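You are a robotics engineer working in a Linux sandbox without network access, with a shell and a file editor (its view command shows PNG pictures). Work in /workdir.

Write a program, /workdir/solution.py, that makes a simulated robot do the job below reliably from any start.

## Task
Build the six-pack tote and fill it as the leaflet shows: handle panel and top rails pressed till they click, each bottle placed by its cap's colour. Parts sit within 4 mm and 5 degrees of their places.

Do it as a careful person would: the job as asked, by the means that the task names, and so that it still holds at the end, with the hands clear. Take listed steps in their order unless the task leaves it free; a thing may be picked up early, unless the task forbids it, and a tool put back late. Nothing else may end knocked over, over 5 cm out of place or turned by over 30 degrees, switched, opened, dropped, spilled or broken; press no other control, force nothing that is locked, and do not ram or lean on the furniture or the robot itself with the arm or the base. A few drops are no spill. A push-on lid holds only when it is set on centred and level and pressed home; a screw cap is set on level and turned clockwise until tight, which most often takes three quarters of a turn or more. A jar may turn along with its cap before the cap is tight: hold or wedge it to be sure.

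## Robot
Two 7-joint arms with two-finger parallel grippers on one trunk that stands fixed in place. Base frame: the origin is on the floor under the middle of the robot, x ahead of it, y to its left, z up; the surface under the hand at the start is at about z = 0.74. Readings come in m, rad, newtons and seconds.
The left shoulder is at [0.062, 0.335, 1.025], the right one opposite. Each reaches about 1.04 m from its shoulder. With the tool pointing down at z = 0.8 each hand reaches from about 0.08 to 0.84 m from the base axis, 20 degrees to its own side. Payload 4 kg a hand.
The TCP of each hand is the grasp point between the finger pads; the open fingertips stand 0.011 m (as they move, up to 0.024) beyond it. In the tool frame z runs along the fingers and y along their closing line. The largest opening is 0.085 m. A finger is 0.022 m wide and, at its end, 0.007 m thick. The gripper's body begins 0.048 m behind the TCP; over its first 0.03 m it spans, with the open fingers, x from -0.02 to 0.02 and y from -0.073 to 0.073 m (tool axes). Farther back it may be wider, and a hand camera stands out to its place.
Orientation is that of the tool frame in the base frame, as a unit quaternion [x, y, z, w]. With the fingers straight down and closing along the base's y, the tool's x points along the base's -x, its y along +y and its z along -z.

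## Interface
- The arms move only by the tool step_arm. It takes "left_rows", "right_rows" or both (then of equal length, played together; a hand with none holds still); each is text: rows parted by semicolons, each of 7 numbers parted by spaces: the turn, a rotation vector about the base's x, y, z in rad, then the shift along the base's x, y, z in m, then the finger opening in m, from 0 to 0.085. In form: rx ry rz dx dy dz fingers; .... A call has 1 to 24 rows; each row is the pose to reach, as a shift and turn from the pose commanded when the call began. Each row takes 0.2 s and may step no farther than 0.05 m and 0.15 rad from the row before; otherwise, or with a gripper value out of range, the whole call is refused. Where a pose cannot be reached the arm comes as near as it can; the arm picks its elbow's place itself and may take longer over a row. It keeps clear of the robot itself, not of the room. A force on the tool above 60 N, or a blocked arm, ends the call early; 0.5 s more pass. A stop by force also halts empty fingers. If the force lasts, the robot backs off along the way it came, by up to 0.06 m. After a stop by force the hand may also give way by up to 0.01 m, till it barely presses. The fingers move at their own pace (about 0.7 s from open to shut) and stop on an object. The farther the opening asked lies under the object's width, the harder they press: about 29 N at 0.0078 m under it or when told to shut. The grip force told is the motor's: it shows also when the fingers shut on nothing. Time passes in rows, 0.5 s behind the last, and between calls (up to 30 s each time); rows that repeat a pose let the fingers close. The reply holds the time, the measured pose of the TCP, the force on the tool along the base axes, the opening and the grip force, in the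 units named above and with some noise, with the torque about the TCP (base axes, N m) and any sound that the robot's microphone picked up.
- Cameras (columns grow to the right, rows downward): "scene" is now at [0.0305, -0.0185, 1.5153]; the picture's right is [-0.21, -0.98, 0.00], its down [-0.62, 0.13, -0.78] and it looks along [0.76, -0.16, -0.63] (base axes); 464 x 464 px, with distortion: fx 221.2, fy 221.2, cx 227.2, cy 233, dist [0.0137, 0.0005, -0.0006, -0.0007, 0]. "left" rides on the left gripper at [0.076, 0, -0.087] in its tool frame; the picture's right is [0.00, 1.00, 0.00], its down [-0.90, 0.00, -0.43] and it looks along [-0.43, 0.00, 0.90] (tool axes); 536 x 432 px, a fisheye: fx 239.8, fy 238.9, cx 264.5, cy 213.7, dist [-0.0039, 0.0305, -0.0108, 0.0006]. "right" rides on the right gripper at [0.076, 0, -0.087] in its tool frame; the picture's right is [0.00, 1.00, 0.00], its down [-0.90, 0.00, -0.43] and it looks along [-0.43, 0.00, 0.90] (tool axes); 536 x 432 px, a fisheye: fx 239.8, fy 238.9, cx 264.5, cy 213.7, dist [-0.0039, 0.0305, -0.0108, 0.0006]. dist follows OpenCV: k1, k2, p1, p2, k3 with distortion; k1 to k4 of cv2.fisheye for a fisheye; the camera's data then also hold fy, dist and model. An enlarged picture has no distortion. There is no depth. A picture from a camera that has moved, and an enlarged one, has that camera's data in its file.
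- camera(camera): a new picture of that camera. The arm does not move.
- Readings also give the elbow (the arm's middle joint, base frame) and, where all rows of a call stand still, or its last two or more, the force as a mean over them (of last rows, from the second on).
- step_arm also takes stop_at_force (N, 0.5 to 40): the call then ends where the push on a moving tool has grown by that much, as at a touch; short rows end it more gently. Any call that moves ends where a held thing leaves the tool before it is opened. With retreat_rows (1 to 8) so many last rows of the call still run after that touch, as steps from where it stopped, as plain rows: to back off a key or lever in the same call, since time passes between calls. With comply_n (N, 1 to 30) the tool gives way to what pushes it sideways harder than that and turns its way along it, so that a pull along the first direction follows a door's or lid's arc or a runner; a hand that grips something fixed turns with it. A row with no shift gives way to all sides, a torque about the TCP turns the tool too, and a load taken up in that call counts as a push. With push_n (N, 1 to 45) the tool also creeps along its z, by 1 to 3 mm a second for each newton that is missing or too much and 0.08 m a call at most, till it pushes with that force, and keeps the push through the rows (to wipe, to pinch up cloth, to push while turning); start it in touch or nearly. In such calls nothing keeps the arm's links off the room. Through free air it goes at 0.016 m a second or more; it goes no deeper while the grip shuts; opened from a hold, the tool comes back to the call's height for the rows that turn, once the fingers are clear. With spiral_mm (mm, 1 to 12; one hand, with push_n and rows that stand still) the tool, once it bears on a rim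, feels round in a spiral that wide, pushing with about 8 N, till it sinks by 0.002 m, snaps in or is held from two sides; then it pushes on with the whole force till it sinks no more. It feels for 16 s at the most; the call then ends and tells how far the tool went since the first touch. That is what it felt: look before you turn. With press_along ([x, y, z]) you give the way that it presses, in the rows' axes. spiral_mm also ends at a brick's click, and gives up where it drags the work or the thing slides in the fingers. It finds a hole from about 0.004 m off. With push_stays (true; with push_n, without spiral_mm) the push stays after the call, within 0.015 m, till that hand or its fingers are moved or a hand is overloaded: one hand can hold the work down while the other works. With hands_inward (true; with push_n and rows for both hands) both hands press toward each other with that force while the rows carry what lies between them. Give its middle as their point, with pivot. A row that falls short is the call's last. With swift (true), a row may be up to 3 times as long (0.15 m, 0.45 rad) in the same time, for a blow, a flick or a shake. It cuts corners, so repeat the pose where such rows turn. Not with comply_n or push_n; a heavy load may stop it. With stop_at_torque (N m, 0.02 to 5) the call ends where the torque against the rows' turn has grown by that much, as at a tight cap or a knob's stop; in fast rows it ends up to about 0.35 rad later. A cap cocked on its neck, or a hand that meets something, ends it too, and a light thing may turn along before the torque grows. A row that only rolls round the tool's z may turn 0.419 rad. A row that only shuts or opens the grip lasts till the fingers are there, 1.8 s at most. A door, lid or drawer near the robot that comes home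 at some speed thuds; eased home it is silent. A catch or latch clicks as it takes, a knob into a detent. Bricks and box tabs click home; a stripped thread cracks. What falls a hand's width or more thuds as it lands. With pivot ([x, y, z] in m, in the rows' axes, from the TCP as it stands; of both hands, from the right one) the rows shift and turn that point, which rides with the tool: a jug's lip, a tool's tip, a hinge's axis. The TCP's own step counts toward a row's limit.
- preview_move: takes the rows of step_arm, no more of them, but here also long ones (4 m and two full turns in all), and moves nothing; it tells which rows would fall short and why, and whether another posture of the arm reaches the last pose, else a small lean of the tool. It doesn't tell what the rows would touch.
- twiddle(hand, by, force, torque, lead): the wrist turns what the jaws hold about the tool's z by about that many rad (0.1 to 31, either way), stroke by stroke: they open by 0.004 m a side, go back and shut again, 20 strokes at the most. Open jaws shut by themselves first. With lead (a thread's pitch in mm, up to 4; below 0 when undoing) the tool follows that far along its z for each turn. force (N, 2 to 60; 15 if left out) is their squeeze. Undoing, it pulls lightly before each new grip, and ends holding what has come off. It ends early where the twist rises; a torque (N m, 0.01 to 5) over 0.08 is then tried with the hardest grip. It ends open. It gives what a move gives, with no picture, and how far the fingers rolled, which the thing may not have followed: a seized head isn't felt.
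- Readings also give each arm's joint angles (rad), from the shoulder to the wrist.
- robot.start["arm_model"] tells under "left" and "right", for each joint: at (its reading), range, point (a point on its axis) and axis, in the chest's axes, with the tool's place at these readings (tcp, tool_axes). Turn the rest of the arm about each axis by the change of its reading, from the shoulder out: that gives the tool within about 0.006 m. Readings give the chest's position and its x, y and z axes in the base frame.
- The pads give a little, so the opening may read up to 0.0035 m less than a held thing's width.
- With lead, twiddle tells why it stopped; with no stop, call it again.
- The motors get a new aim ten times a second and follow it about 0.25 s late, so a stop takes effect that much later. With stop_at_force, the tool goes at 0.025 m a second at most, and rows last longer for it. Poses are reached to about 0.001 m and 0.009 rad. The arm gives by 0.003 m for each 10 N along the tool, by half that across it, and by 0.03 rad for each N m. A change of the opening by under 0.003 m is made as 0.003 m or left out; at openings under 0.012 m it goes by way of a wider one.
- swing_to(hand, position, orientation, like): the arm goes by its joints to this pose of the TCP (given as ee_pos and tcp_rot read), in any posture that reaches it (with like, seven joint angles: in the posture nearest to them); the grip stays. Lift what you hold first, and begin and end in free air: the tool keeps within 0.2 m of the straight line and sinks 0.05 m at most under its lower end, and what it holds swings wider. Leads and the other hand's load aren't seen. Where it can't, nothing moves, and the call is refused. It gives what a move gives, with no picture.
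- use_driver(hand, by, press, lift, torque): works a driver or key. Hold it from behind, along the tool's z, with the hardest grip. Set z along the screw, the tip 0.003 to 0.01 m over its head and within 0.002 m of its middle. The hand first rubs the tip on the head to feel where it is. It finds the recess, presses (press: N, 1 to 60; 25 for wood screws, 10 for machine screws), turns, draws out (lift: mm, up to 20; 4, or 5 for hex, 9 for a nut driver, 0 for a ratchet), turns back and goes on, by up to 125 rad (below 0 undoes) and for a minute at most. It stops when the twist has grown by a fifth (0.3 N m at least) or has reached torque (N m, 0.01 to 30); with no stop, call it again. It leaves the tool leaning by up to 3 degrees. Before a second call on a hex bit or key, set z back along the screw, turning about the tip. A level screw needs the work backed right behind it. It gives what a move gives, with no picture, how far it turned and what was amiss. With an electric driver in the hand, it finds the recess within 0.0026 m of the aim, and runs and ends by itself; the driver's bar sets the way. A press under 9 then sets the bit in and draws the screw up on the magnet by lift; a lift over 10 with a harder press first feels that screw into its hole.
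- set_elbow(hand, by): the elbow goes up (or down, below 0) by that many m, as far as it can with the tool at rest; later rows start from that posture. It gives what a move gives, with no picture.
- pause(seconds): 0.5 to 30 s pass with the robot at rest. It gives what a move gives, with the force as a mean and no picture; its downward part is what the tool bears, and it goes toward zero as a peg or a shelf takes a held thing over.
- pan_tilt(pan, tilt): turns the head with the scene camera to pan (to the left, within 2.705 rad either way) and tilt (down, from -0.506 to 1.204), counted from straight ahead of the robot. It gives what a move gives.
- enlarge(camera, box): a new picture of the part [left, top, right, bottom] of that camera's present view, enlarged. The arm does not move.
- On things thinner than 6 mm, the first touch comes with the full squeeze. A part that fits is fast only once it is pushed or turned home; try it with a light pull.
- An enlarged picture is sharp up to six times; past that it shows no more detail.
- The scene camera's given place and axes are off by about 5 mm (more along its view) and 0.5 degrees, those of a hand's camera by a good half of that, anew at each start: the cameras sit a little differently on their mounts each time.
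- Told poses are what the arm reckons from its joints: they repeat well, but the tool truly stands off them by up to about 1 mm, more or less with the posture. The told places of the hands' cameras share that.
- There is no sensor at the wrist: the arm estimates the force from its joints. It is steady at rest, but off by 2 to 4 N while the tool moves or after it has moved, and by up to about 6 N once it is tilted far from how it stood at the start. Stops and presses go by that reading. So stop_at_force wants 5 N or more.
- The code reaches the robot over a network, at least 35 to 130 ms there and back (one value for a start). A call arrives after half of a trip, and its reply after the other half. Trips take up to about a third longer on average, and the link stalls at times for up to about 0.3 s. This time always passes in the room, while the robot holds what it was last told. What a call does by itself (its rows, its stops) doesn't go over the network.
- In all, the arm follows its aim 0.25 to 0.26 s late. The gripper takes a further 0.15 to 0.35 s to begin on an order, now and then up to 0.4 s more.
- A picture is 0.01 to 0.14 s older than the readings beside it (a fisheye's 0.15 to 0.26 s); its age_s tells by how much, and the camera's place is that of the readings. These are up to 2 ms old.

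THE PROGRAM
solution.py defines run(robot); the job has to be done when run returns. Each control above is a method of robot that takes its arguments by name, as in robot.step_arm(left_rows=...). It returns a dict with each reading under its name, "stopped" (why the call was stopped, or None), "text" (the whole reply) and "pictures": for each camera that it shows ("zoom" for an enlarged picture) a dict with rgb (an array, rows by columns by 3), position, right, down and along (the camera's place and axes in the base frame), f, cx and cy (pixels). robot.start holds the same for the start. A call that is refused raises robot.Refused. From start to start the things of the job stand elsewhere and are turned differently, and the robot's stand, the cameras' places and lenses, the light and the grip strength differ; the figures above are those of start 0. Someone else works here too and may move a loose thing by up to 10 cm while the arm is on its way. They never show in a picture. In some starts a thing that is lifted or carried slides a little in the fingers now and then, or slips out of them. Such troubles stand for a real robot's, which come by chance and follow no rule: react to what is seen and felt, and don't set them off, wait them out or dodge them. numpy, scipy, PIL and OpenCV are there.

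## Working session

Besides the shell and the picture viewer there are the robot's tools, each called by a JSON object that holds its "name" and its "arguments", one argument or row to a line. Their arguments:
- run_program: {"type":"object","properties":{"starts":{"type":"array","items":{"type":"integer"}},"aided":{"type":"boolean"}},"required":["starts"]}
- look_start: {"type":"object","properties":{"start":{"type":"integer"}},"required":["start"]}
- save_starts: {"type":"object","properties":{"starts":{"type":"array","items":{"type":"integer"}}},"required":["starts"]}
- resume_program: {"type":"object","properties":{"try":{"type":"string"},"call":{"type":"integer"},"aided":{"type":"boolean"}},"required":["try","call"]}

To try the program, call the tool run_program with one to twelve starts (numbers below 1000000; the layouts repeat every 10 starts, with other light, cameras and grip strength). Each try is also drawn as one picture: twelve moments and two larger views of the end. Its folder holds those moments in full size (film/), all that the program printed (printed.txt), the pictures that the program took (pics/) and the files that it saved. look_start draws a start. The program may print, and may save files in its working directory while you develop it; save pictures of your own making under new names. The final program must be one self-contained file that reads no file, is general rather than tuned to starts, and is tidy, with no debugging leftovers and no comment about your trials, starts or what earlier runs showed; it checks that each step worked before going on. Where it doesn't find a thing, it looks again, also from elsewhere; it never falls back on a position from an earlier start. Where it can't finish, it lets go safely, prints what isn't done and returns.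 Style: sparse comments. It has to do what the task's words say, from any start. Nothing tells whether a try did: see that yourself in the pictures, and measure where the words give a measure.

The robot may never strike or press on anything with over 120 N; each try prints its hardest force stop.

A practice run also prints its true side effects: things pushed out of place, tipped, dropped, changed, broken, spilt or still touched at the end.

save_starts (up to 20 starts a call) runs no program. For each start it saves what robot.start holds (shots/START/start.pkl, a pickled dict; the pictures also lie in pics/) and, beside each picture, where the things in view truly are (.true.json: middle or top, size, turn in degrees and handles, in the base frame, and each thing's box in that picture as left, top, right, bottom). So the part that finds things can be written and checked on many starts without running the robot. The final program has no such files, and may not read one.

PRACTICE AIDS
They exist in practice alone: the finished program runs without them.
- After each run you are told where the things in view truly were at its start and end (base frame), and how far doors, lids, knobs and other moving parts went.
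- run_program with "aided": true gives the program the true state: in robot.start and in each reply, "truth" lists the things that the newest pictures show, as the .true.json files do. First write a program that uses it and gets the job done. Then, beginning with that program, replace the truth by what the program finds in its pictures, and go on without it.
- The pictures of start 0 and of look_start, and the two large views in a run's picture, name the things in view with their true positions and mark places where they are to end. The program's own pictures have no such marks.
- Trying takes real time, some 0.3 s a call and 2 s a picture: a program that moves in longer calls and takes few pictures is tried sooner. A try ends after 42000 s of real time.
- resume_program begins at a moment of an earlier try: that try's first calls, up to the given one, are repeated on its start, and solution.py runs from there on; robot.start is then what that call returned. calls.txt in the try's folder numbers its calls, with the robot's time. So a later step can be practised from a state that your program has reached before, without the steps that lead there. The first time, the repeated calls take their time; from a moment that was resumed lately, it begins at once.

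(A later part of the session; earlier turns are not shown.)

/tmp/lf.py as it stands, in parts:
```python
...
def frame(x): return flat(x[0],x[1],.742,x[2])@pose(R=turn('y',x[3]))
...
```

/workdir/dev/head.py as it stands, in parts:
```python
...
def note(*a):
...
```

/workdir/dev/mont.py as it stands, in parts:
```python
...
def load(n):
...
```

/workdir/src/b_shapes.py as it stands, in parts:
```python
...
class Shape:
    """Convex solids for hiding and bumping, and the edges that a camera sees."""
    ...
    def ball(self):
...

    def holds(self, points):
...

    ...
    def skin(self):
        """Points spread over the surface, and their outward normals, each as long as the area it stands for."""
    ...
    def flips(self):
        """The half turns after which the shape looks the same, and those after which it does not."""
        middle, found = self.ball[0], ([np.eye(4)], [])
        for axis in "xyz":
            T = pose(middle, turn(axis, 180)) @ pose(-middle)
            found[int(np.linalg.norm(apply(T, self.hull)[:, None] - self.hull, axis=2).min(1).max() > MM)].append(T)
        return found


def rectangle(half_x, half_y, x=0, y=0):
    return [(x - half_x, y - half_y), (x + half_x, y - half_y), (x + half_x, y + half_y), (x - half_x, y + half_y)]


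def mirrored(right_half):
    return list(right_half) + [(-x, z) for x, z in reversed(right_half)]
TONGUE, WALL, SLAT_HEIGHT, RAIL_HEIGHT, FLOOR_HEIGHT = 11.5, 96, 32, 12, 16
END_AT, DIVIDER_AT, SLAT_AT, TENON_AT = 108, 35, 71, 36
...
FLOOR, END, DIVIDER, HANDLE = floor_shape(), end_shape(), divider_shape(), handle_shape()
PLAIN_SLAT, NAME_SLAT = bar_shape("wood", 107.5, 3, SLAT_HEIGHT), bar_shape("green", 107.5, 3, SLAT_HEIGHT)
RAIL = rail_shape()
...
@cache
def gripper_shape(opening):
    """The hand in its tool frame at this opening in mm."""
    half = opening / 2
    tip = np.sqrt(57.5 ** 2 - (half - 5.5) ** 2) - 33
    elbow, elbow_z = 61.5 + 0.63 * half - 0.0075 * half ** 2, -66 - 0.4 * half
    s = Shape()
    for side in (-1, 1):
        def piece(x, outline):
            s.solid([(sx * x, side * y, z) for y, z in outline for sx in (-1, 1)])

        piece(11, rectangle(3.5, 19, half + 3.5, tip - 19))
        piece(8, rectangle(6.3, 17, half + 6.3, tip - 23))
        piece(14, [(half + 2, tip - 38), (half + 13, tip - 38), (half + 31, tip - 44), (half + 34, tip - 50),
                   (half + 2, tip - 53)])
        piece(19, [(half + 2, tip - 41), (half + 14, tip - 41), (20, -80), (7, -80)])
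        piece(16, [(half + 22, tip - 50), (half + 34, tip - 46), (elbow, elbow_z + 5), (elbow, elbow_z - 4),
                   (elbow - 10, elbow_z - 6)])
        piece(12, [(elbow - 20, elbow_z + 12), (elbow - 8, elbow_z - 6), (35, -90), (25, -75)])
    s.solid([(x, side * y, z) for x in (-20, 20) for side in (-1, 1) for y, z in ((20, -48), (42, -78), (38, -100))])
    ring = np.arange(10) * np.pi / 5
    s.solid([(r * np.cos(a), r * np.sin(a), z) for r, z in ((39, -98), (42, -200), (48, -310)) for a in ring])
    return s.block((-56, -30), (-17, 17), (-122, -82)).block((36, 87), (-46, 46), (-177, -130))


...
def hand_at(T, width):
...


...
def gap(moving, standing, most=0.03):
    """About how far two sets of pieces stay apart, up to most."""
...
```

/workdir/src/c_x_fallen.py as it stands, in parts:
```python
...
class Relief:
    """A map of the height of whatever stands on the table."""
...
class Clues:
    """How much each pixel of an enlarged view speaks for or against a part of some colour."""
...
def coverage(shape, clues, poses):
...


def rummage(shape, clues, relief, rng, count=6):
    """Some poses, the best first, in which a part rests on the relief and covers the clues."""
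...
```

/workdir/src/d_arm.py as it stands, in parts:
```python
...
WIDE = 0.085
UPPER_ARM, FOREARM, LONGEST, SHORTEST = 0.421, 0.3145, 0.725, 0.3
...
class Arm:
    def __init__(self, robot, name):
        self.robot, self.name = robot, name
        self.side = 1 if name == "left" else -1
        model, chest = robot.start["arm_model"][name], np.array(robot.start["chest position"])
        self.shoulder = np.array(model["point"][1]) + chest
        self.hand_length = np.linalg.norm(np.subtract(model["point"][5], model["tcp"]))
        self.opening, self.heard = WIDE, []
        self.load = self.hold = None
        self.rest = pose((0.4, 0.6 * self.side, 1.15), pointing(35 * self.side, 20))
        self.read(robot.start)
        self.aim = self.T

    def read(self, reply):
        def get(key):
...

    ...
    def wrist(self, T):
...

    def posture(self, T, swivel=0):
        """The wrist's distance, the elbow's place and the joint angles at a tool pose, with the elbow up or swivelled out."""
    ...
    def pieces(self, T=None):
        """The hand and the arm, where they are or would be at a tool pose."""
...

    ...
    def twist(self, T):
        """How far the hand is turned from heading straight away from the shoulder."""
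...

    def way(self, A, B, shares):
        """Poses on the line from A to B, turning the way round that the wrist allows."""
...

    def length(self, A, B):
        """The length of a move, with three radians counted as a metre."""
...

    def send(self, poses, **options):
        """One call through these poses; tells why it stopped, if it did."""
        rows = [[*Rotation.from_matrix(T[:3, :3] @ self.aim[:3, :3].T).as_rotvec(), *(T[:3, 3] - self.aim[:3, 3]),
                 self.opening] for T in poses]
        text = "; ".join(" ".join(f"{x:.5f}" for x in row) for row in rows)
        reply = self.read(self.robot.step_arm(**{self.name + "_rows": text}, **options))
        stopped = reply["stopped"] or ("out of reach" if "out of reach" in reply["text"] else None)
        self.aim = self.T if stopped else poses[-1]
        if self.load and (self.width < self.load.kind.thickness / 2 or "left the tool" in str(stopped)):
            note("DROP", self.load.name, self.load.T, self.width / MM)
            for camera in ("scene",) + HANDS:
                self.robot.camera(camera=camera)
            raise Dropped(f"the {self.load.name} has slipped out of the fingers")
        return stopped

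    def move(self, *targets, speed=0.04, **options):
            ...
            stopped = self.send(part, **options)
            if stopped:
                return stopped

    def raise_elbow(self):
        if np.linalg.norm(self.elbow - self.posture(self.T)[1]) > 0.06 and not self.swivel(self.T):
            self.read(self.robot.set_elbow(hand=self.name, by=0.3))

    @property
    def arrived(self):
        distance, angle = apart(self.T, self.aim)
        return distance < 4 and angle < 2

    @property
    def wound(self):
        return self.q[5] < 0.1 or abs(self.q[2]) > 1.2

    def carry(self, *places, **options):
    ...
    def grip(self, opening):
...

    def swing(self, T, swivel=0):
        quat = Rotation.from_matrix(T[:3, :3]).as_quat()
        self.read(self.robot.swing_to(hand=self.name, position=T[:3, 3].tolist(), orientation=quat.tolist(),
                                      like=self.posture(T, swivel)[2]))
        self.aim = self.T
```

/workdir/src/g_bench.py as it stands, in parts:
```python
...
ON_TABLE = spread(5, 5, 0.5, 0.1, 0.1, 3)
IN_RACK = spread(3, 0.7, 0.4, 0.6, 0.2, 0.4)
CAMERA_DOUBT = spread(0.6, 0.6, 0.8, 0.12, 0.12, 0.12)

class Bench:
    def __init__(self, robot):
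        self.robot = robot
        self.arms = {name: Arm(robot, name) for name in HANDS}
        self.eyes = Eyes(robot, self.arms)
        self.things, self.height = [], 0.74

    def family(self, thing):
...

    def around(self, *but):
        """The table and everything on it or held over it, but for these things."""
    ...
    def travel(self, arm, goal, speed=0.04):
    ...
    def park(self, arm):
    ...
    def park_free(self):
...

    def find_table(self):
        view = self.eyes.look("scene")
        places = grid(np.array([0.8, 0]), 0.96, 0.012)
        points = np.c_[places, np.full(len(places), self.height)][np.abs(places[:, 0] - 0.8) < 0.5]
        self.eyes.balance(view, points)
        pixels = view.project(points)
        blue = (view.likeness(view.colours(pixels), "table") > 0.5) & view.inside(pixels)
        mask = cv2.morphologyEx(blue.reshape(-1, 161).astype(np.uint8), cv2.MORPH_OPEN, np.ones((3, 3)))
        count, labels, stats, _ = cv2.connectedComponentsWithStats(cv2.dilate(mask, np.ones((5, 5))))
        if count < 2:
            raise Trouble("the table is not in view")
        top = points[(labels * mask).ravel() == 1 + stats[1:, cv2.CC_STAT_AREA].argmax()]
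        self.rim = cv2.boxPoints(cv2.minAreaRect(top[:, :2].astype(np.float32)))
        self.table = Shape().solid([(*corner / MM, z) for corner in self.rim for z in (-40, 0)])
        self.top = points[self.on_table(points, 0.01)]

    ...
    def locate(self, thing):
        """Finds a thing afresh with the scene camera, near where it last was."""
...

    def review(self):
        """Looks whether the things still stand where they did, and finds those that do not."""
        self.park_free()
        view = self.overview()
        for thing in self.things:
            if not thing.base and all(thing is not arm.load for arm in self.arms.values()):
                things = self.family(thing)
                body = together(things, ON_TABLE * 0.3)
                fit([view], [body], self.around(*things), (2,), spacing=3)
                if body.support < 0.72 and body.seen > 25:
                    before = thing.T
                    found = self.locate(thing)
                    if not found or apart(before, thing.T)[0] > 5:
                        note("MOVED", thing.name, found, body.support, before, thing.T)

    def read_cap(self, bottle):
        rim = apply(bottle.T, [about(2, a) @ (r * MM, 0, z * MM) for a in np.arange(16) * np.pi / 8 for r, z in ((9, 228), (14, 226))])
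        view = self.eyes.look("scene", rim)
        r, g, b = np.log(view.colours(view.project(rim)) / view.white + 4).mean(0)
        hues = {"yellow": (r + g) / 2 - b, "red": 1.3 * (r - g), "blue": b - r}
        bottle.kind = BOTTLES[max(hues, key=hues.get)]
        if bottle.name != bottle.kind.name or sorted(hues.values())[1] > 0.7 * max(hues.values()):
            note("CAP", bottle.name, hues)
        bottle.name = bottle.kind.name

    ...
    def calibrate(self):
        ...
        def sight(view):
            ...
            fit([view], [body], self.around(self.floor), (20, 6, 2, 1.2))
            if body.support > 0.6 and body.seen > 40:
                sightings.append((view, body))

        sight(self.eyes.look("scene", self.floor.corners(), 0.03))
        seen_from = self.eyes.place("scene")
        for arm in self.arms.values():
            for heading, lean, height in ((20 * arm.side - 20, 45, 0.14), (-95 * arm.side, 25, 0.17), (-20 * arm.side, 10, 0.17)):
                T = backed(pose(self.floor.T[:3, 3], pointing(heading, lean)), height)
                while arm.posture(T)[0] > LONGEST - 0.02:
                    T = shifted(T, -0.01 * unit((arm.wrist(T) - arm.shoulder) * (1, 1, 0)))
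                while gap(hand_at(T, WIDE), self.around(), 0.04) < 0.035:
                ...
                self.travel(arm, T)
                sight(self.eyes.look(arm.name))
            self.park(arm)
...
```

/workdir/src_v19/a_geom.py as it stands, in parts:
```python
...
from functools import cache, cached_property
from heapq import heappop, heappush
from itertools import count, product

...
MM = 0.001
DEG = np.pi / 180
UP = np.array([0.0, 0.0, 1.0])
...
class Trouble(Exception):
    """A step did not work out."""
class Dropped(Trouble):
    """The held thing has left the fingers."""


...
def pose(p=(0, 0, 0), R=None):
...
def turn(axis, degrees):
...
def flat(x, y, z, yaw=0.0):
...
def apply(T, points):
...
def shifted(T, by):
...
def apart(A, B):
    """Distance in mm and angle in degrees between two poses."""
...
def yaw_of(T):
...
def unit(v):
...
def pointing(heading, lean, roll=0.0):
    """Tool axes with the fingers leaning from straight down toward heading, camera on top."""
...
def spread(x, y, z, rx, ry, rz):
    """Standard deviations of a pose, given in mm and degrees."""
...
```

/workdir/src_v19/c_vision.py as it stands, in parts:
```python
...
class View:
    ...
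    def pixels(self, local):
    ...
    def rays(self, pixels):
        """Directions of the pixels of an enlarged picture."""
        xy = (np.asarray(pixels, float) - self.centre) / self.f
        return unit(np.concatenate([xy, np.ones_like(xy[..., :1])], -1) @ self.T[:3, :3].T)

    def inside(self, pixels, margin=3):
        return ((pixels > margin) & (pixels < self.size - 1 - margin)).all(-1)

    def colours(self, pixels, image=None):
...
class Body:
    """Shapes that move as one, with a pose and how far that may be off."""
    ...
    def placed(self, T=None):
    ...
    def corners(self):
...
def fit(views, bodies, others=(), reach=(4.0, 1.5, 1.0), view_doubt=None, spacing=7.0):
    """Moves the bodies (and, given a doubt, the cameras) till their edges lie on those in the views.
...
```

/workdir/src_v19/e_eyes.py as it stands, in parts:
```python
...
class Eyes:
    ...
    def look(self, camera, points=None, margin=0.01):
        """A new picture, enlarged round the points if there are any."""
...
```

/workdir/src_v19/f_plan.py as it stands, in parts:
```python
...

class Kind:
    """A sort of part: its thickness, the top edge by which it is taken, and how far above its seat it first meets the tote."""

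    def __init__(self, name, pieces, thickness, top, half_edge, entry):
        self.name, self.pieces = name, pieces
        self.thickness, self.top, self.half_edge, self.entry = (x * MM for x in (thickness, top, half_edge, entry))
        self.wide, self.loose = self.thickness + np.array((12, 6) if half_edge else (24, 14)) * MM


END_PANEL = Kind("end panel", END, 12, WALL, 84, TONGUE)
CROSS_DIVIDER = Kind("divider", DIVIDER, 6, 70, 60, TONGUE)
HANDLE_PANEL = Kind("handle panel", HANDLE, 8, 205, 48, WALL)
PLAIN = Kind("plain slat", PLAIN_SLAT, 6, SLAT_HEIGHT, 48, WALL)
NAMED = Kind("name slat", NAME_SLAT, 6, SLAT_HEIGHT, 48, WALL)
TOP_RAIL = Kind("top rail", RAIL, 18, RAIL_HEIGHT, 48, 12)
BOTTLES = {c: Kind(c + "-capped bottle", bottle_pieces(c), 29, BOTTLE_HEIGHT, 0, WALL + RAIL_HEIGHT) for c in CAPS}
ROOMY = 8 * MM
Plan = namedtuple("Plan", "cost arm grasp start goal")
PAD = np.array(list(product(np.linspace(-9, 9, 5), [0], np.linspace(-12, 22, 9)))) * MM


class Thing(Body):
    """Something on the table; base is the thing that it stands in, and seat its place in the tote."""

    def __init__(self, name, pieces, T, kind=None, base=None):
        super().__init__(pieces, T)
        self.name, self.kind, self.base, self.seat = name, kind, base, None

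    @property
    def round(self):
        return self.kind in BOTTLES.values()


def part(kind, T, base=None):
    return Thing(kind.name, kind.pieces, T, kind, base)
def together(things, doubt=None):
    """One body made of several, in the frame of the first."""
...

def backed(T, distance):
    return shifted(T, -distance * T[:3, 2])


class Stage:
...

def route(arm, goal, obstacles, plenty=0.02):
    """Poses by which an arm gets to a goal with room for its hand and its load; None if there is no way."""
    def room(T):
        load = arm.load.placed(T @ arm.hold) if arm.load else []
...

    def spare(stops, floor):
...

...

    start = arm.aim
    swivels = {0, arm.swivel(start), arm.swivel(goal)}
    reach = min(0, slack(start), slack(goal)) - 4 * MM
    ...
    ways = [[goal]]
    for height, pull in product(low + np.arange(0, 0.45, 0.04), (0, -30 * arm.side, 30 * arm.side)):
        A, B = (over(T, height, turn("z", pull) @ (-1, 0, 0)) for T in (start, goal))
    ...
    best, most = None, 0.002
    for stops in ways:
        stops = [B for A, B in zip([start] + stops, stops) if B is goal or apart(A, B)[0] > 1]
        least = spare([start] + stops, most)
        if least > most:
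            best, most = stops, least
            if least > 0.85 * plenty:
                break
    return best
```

View /tmp/m.png

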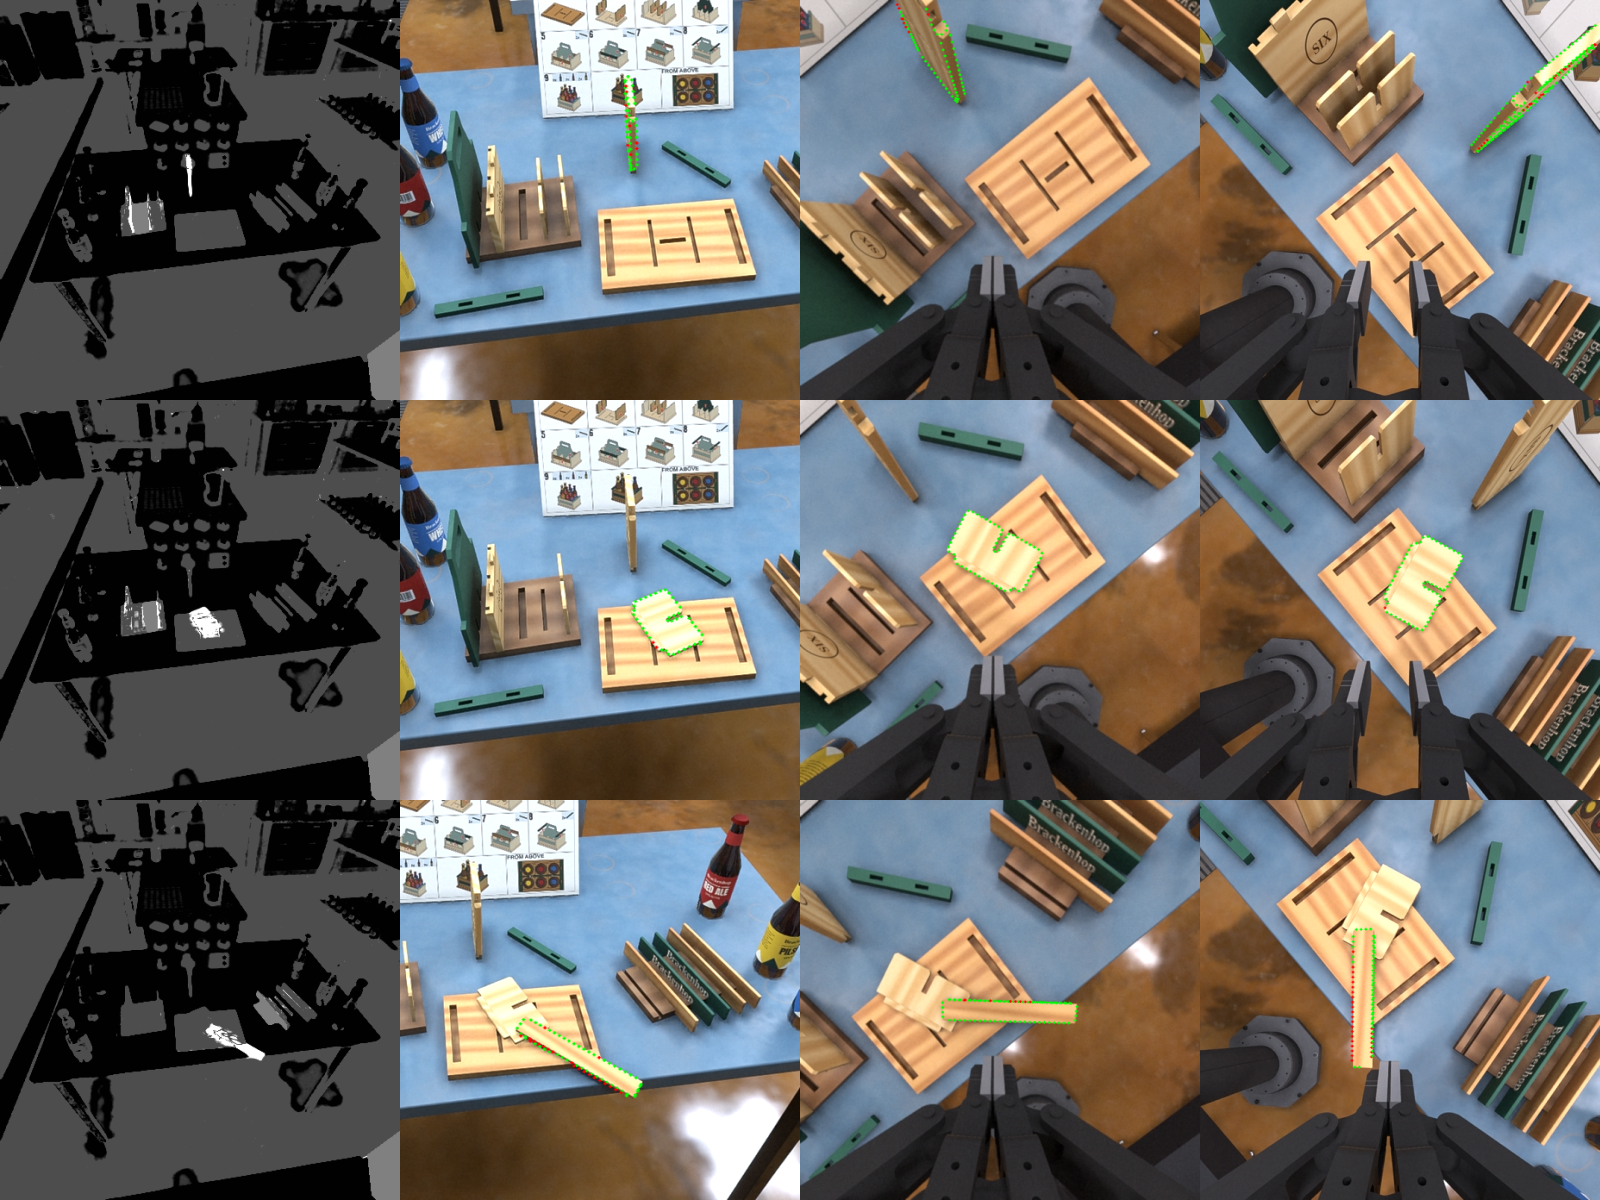

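```bash
cd /workdir; cat > /tmp/ed.py <<'E'
def sub(f,a,b):
    f='/workdir/src/'+f; s=open(f).read(); assert s.count(a)==1,(f,a,s.count(a)); open(f,'w').write(s.replace(a,b))
def cut(f,a,z,b):
    f='/workdir/src/'+f; s=open(f).read(); assert s.count(a)==1,(f,a,s.count(a)); i=s.index(a); j=s.index(z,i+1) if z else len(s); open(f,'w').write(s[:i]+b+s[j:])
E
python3 - <<'E'
exec(open('/tmp/ed.py').read())
sub('a_geom.py','from heapq import heappop, heappush\nfrom itertools import count, product','from heapq import heappop, heappush, merge\nfrom itertools import count, islice, product')
sub('b_shapes.py','''@cache
def gripper_shape(opening):''','''def fingertip(opening):
    """How far the fingers reach past the TCP, in mm as the opening."""
    return np.sqrt(57.5 ** 2 - (opening / 2 - 5.5) ** 2) - 33


@cache
def gripper_shape(opening):''')
sub('b_shapes.py','''    half = opening / 2
    tip = np.sqrt(57.5 ** 2 - (half - 5.5) ** 2) - 33
''','''    half, tip = opening / 2, fingertip(opening)
''')
cut('c_vision.py','''        """Directions of the pixels of an enlarged picture."""''','        return unit(np.concatenate','''        xy = (np.asarray(pixels, float) - self.centre) / self.f
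        if self.picture.get("model") == "fisheye":
            slopes = np.tan(np.linspace(1e-6, 1.04, 100))
            marks = (self.pixels(np.c_[slopes, 0 * slopes, np.ones(100)])[:, 0] - self.centre[0]) / self.f[0]
            xy *= np.interp(np.linalg.norm(xy, axis=-1, keepdims=True), marks, slopes / marks)
''')
# arm
sub('d_arm.py','        self.load = self.hold = None\n','        self.load = self.hold = self.held_width = None\n')
cut('d_arm.py','        if self.load and (self.width <','        return stopped\n','''        if self.load and (self.width < self.held_width / 2 or "left the tool" in str(stopped)):
            note("DROP", self.load.name, self.load.T, self.width / MM)
            raise Dropped(self)
''')
sub('a_geom.py','''    """The held thing has left the fingers."""
''','''    def __init__(self, arm):
        super().__init__(f"the {arm.load.name} has slipped out of the fingers")
        self.arm = arm
''')
sub('d_arm.py','''    def swing(self, T, swivel=0):''','''    def seize(self, thing, grasp, width):
        """Closes the fingers on a thing of this width; tells whether they hold it."""
        if abs(self.grip(0) - width) > (6 if thing.round else 3) * MM:
            return False
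        hold = inv(self.T) @ thing.T
        self.load, self.held_width = thing, self.width
        self.hold = pose((0, -apply(hold, grasp[:3, 3])[1], 0)) @ hold
        return True

    def swing(self, T, swivel=0):''')
# plan
cut('f_plan.py','class Kind:','BOTTLES = ','''class Kind:
    """A sort of part: its thickness, the top edge by which it is taken, and how far above its seat it first meets the tote.

    Spans are places (x, z, axis, width) where the fingers can also close across its edges.
    """

    def __init__(self, name, pieces, thickness, top, half_edge, entry, spans=()):
        self.name, self.pieces, self.spans = name, pieces, spans
        self.thickness, self.top, self.half_edge, self.entry = (x * MM for x in (thickness, top, half_edge, entry))
        self.wide, self.loose = self.thickness + np.array((12, 6) if half_edge else (24, 14)) * MM


def across(places, z, width):
    return [(x, z, 2, width) for x in sorted({*places, *(-x for x in places)})]


SLAT_SPANS = across((0, 25, 50, 75, 95), SLAT_HEIGHT / 2, SLAT_HEIGHT)
END_PANEL = Kind("end panel", END, 12, WALL, 84, TONGUE, [(x, WALL + z, 0, 20) for x in (-TENON_AT, TENON_AT) for z in (12, 14)])
CROSS_DIVIDER = Kind("divider", DIVIDER, 6, 70, 60, TONGUE, across((62.5, 66), 35, 70))
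HANDLE_PANEL = Kind("handle panel", HANDLE, 8, 205, 48, WALL, across((0, 14, 26), 194.5, 21) + [(0, -12.5, 0, 44)])
PLAIN = Kind("plain slat", PLAIN_SLAT, 6, SLAT_HEIGHT, 48, WALL, SLAT_SPANS)
NAMED = Kind("name slat", NAME_SLAT, 6, SLAT_HEIGHT, 48, WALL, SLAT_SPANS)
TOP_RAIL = Kind("top rail", RAIL, 18, RAIL_HEIGHT, 48, 12, across((0, 15, 58, 70), RAIL_HEIGHT / 2, RAIL_HEIGHT))
''')
sub('f_plan.py','"cost arm grasp start goal")','"cost arm grasp start goal widths")')
cut('f_plan.py','class Thing(Body):','    @property\n    def round','''class Thing(Body):
    """Something on the table; base is the thing that it stands in, and seat its place in the tote.

    A held part is bound for a seat once its grip suits that. The trace is the last picture of it before a fall.
    """

    def __init__(self, name, pieces, T, kind=None, base=None):
        super().__init__(pieces, T)
        self.name, self.kind, self.base, self.shape = name, kind, base, self.pieces[0][0]
        self.seat = self.bound = self.origin = None
        self.fallen, self.fitted, self.trace = False, False, ()

''')
cut('f_plan.py','def backed(T, distance):','def route(','''@cache
def pinches(kind):
    """Tool poses all round a flat part, for when it has fallen, by the width between the fingers."""
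    shape, found = kind.pieces, {kind.thickness: []}
    middle = shape.skin[0].mean(0)

    def add(width, T, cost, room):
        if gap(hand_at(T, width + 12 * MM), [(shape, np.eye(4))]) > room:
            found.setdefault(width, []).append((T, cost + 4 * np.linalg.norm(apply(T, (0, 0, 0.015)) - middle)))

    for angle, roll, share, depth in product(range(0, 360, 20), (0, 180), np.linspace(0, 1, 7), (13 * MM, 24 * MM)):
        R = turn("y", angle) @ pointing(0, 0, roll)
        x, _, z = (shape.wires @ R).T
        aside = x.min() + 8 * MM + share * (np.ptp(x) - 16 * MM)
        T = pose(R @ (aside, 0, z[np.abs(x - aside) < 11 * MM].min(initial=1) + depth - 24 * MM), R)
        hold = shape.holds(apply(T, PAD)).mean()
        if hold > 0.15:
            add(kind.thickness, T, 1.1 - 2 * min(hold, 0.55), 3 * MM)
    for (x, z, axis, width), face, lean, roll in product(kind.spans, (-1, 1), (0, -10, 10, -22, 22, -35, 35), (0, 180)):
        closing, inward = np.eye(3)[axis], face * np.eye(3)[1]
        R = np.array([np.cross(closing, inward), closing, inward]).T @ turn("y", lean) @ turn("z", roll)
        tip = np.array([x, 0, z]) * MM + inward * (kind.thickness / 2 - (1.4 + 11 * abs(np.sin(lean * DEG))) * MM)
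        area = min(shape.holds(apply(pose(tip, R), np.array(list(product(range(-10, 11), [side * (width / 2 - 1.5)], np.arange(-12, 0) + 0.5))) * MM)).sum()
                   for side in (-1, 1))
        if area > 22:
            add(width * MM, backed(pose(tip, R), fingertip(width) * MM), 0.3 + 25 / area + abs(lean) / 100, 0.5 * MM)
    return found


def backed(T, distance):
    return shifted(T, -distance * T[:3, 2])


def raised(T, distance):
    return shifted(T, distance * UP)


class Stage:
    """The poses, each with a cost, that a thing may have at one end of a move, and what stands round them.

    The hand comes and goes as away tells. Without swivels, the arm's reach is not asked.
    """

    def __init__(self, poses, obstacles, widths, rise, swivels=(0,), away=raised, least=1.2 * MM):
        self.poses, self.obstacles, self.widths, self.rise, self.swivels = poses, obstacles, widths, rise, swivels
        self.away, self.least, self.known = away, least, {}

    def reachable(self, arm, grasp):
        if not self.swivels:
            yield from self.poses
        for (T, cost), swivel in product(self.poses, self.swivels):
            slack = arm.slack(T @ grasp, swivel)
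            slack = min(slack, arm.slack(self.away(T @ grasp, self.rise), swivel)) if slack > 0 else 0
            if slack > 0:
                cost += swivel / 100
                beyond = max(-arm.side * (T[1, 3] + 0.1) - 0.1, 0)
                yield T, cost + 1.5 * max(1 - slack / 0.04, 0) ** 2 + abs(arm.twist(T @ grasp)) / 300 + 4 * beyond

    def room(self, T, grasp):
        key = id(T), id(grasp)
        if key not in self.known:
            room = ROOMY
            for width, distance in zip(self.widths + self.widths[:1] * 2, (0, 0, 0.02, 0.045)):
                room = gap(hand_at(self.away(T @ grasp, distance), width), self.obstacles, room) if room > 0 else room
            self.known[key] = room, T, grasp
        return self.known[key][0]


def anywhere(obstacles=(), widths=(0,), least=0):
    """A stage in the thing's own frame."""
    return Stage([(np.eye(4), 0)], obstacles, list(widths), 0, (), backed, least)


def plans(arms, holds, first, last):
    """Arms, grasps, starts and goals for a move, the cheapest first."""
    tick, stages = count(), (last, first)
    heap = sorted((cost, next(tick), 0, arm, grasp, ()) for arm, (grasp, cost) in product(arms, holds))
    budget = len(first.known) + len(last.known) + 1200
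    while heap and len(first.known) + len(last.known) < budget:
        cost, _, done, arm, grasp, poses = heappop(heap)
        if done == 4:
            yield Plan(cost, arm, grasp, *poses[::-1], first.widths)
        elif done < 2:
            for T, extra in stages[done].reachable(arm, grasp):
                heappush(heap, (cost + extra, next(tick), done + 1, arm, grasp, poses + (T,)))
        else:
            room = stages[done - 2].room(poses[done - 2], grasp)
            if room > stages[done - 2].least:
                heappush(heap, (cost + 2 * (1 - room / ROOMY) ** 2 - 0.55, next(tick), done + 1, arm, grasp, poses))


''')
sub('f_plan.py','''def route(arm, goal, obstacles, plenty=0.02):
    """Poses by which an arm gets to a goal with room for its hand and its load; None if there is no way."""
''','''def route(arm, goal, obstacles):
    """Poses by which an arm gets to a goal with room for its hand and its load, which stays low; None if there is no way."""
    plenty, tier = (0.016, 0.012) if arm.load else (0.02, 0.04)

''')
sub('f_plan.py','''    start = arm.aim
    swivels''','''    def hug(stops):
        """The same way, with its rise put off for as long as that saves height."""
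        ground, A, B = stops[:3]
        poses, best, most = arm.way(A, B, np.linspace(0, 1, int(arm.length(A, B) / 0.015) + 2)), [A], 0.08
        for drop in np.arange((A - ground)[2, 3], 0.025, -tier):
            lower = [raised(T, -drop) for T in poses]
            free = next((i for i, T in enumerate(lower) if room(T) < 0.85 * plenty or slack(T) < reach), len(poses)) - 1
            if free * drop > most:
                best, most = [lower[0], lower[free], poses[free]], free * drop
        return [ground] + best + stops[2:]

    def tidy(stops):
        return [B for A, B in zip([start] + stops, stops) if B is goal or max(apart(A, B)) > 1]

    start = arm.aim
    swivels''')
sub('f_plan.py','np.arange(0, 0.45, 0.04)','np.arange(0, 0.45, tier)')
cut('f_plan.py','    for stops in ways:',None,'''    for stops in ways:
        least = spare([start] + tidy(stops), most)
        if least > most:
            best, most = stops, least
            if least > 0.85 * plenty:
                break
    if best and arm.load and len(best) > 2:
        lower = hug(hug([start] + best)[::-1])[::-1][1:]
        if spare([start] + tidy(lower), 0.9 * most) > 0.9 * most:
            best = lower
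    return best and tidy(best)


def midair(holds, load, obstacles, level):
    """A cost and a pose for a part in the air at which two arms, each given with its grasp, reach it; None if there is none."""
    middle = np.mean([grasp[:3, 3] for _, grasp in holds], 0)

    def at(R, place):
        return pose(place, R) @ pose(-middle)

    def ease(T):
        return min(arm.slack(backed(T @ grasp, distance)) for arm, grasp in holds for distance in (0, 0.07))

    turns = Rotation.random(3000, random_state=0).as_matrix()
    for _, grasp in holds:
        tilts = (turns @ grasp[:3, :3])[:, 2]
        turns = turns[(tilts[:, 2] < -0.05) & (np.abs(tilts[:, 1]) < 0.85)]
    turns = sorted(turns, key=lambda R: -ease(at(R, (0.6, 0, level + 0.2))))[:12]
    options = [(3 * height - 25 * min(ease(T), 0.045) + 3 * abs(x - 0.66), T)
               for R, x, y, height in product(turns, (0.54, 0.6, 0.66, 0.72), (-0.2, -0.1, 0, 0.1), (0.12, 0.18, 0.24, 0.3))
               for T in [at(R, (x, y, level + height))] if ease(T) > 0.01]
    for cost, T in sorted(options, key=lambda option: option[0])[:150]:
        a, b = (arm.pieces(T @ grasp) for arm, grasp in holds)
        if gap(a + b + load.placed(T), obstacles) > 0.025 and min(gap(a[2:], b), gap(a, b[2:])) > 0.01:
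            return cost + 1, T


''')
E
cat > src/g_bench.py.new <<'E'
E
rm src/g_bench.py.new; python3 - <<'E'
exec(open('/tmp/ed.py').read())
sub('g_bench.py','CAMERA_DOUBT =','ANYHOW = spread(5, 5, 5, 4, 4, 4)\nCAMERA_DOUBT =')
sub('g_bench.py','self.things, self.height = [], 0.74','self.things, self.lost, self.height = [], [], 0.74\n        self.rng = np.random.default_rng(0)')
sub('g_bench.py','self.table = Shape().solid','self.table = Shape("table").solid')
sub('g_bench.py','''    def find_table(self):''','''    def peer(self, arm, point, heading, lean, distance):
        """Points a hand's camera at a place, from as near to this direction as the arm has room for."""
        T = backed(pose(point, pointing(heading, lean)), distance)
        while arm.posture(T)[0] > LONGEST - 0.02:
            T = shifted(T, -0.01 * unit((arm.wrist(T) - arm.shoulder) * (1, 1, 0)))
        while gap(hand_at(T, WIDE), self.around(), 0.04) < 0.035:
            T = shifted(T, (-0.005, 0, 0.01))
        self.travel(arm, T)

    def find_table(self):''')
cut('g_bench.py','                T = backed(pose(self.floor.T[:3, 3], pointing','                sight(self.eyes.look(arm.name))','''                self.peer(arm, self.floor.T[:3, 3], heading, lean, height)
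''')
cut('g_bench.py','    def review(self):','    def read_cap','''    def match(self, thing, views, guesses):
        """Fits a flat part from several guesses of its pose and takes the best; tells what share of its edges is found."""
        middle = pose(thing.shape.ball[0])
        bodies = [Body([(thing.shape, inv(middle))], T @ middle, ANYHOW) for T in guesses]
        for body in bodies:
            fit(views, [body], self.around(thing), (10, 3, 1.2))
        marks = [body.seen * (body.support - 0.45) for body in bodies]
        best = next(body for body, mark in zip(bodies, marks) if mark >= max(marks) - 0.04 * abs(max(marks)))
        note("match", thing.name, best.support, best.seen, np.round(marks)[:12], best.T)
        if best.support > 0.55 and best.seen > 25:
            thing.T = best.T @ inv(middle)
            return best.support
        return 0

    def lose(self, thing):
        thing.base = thing.seat = thing.bound = None
        thing.fallen, thing.fitted = True, False
        self.things.remove(thing)
        self.lost.append(thing)

    def track(self, thing):
        """Finds how a part has come to rest after a fall."""
        shape, known, overview = thing.shape, self.around(), self.overview()
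        relief, views = Relief(known, self.height), []
        for heading, lean, trace in ((45, 22, thing.trace), (0, 40, thing.trace), (90, 15, ())):
            clues = [Clues(overview, shape.colour, known, *trace)] + [Clues(view, shape.colour, known) for view in views]
            guess = rummage(shape, clues, relief, self.rng)[:1]
            spot = apply(guess[0], shape.ball[0]) if guess and coverage(shape, clues, guess) > 4e-4 else thing.T[:3, 3]
            spot = np.r_[spot[:2], min(spot[2], self.height + 0.06)]
            box = spot + np.array(list(product((-0.13, 0.13), (-0.13, 0.13), (-0.03, 0.06))))
            fresh = [self.eyes.look("scene", box)]
            for arm in self.arms.values():
                try:
                    self.peer(arm, spot, -heading * arm.side, lean, 0.22)
                    fresh.append(self.eyes.look(arm.name, box))
                except Trouble:
                    pass
                self.park(arm)
            clues += [Clues(view, shape.colour, known) for view in fresh]
            views += fresh
            guesses = [T @ flip for T in rummage(shape, clues, relief, self.rng) for flip in shape.unlike]
            fell_at = thing.T
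            if guesses and self.match(thing, views, guesses) > 0.62 and coverage(shape, clues, [thing.T]) > 8e-4:
                note("TRACKED", thing.name, thing.T, coverage(shape, clues, [thing.T]) * 1e4)
                thing.T = max((thing.T @ flip for flip in shape.flips[0]), key=lambda T: T[2, 2])
                if thing.kind is TOP_RAIL and thing.T[2, 2] > 0.995 and thing.T[2, 3] < self.height + 3 * MM:
                    thing.T, thing.fallen = flat(*thing.T[:2, 3], self.height, yaw_of(thing.T)), False
                self.lost.remove(thing)
                return self.things.append(thing)
            thing.T = fell_at
        raise Trouble(f"the {thing.name} is not to be seen")

    def review(self):
        """Looks whether the things still stand where they did, and finds those that do not."""
        self.park_free()
        if self.lost:
            self.locate(self.floor)
            tote = self.family(self.floor)
            view = self.eyes.look("scene", together(tote).corners())
            for thing in tote[1:]:
                body = Body(thing.pieces, thing.T, spread(1.5, 1.5, 1, 1, 1, 1))
                fit([view], [body], self.around(thing), (4, 1.5), spacing=4)
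                note("still", thing.name, body.support, body.seen)
                if body.support < 0.4 and body.seen > 60:
                    self.lose(thing)
        for thing in self.lost[::-1]:
            self.track(thing)
        view = self.overview()
        resting = [t for t in self.things if not t.fallen and all(t is not arm.load for arm in self.arms.values())]
        for thing in resting:
            if not thing.base:
                things = self.family(thing)
                body = together(things, ON_TABLE * 0.3)
                fit([view], [body], self.around(*things), (2,), spacing=3)
                if body.support < 0.72 and body.seen > 25:
                    before = thing.T
                    found = self.locate(thing)
                    if not found or apart(before, thing.T)[0] > 5:
                        note("MOVED", thing.name, found, body.support, before, thing.T)
        for thing in resting:
            thing.trace = view, thing.placed()

''')
sub('b_shapes.py','''        return found

''','''        return found

    @property
    def unlike(self):
        """One of each of the ways round that can be told apart."""
        return [np.eye(4)] + self.flips[1][:4 // len(self.flips[0]) - 1]

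''')
E
```

```text
(no output)
```

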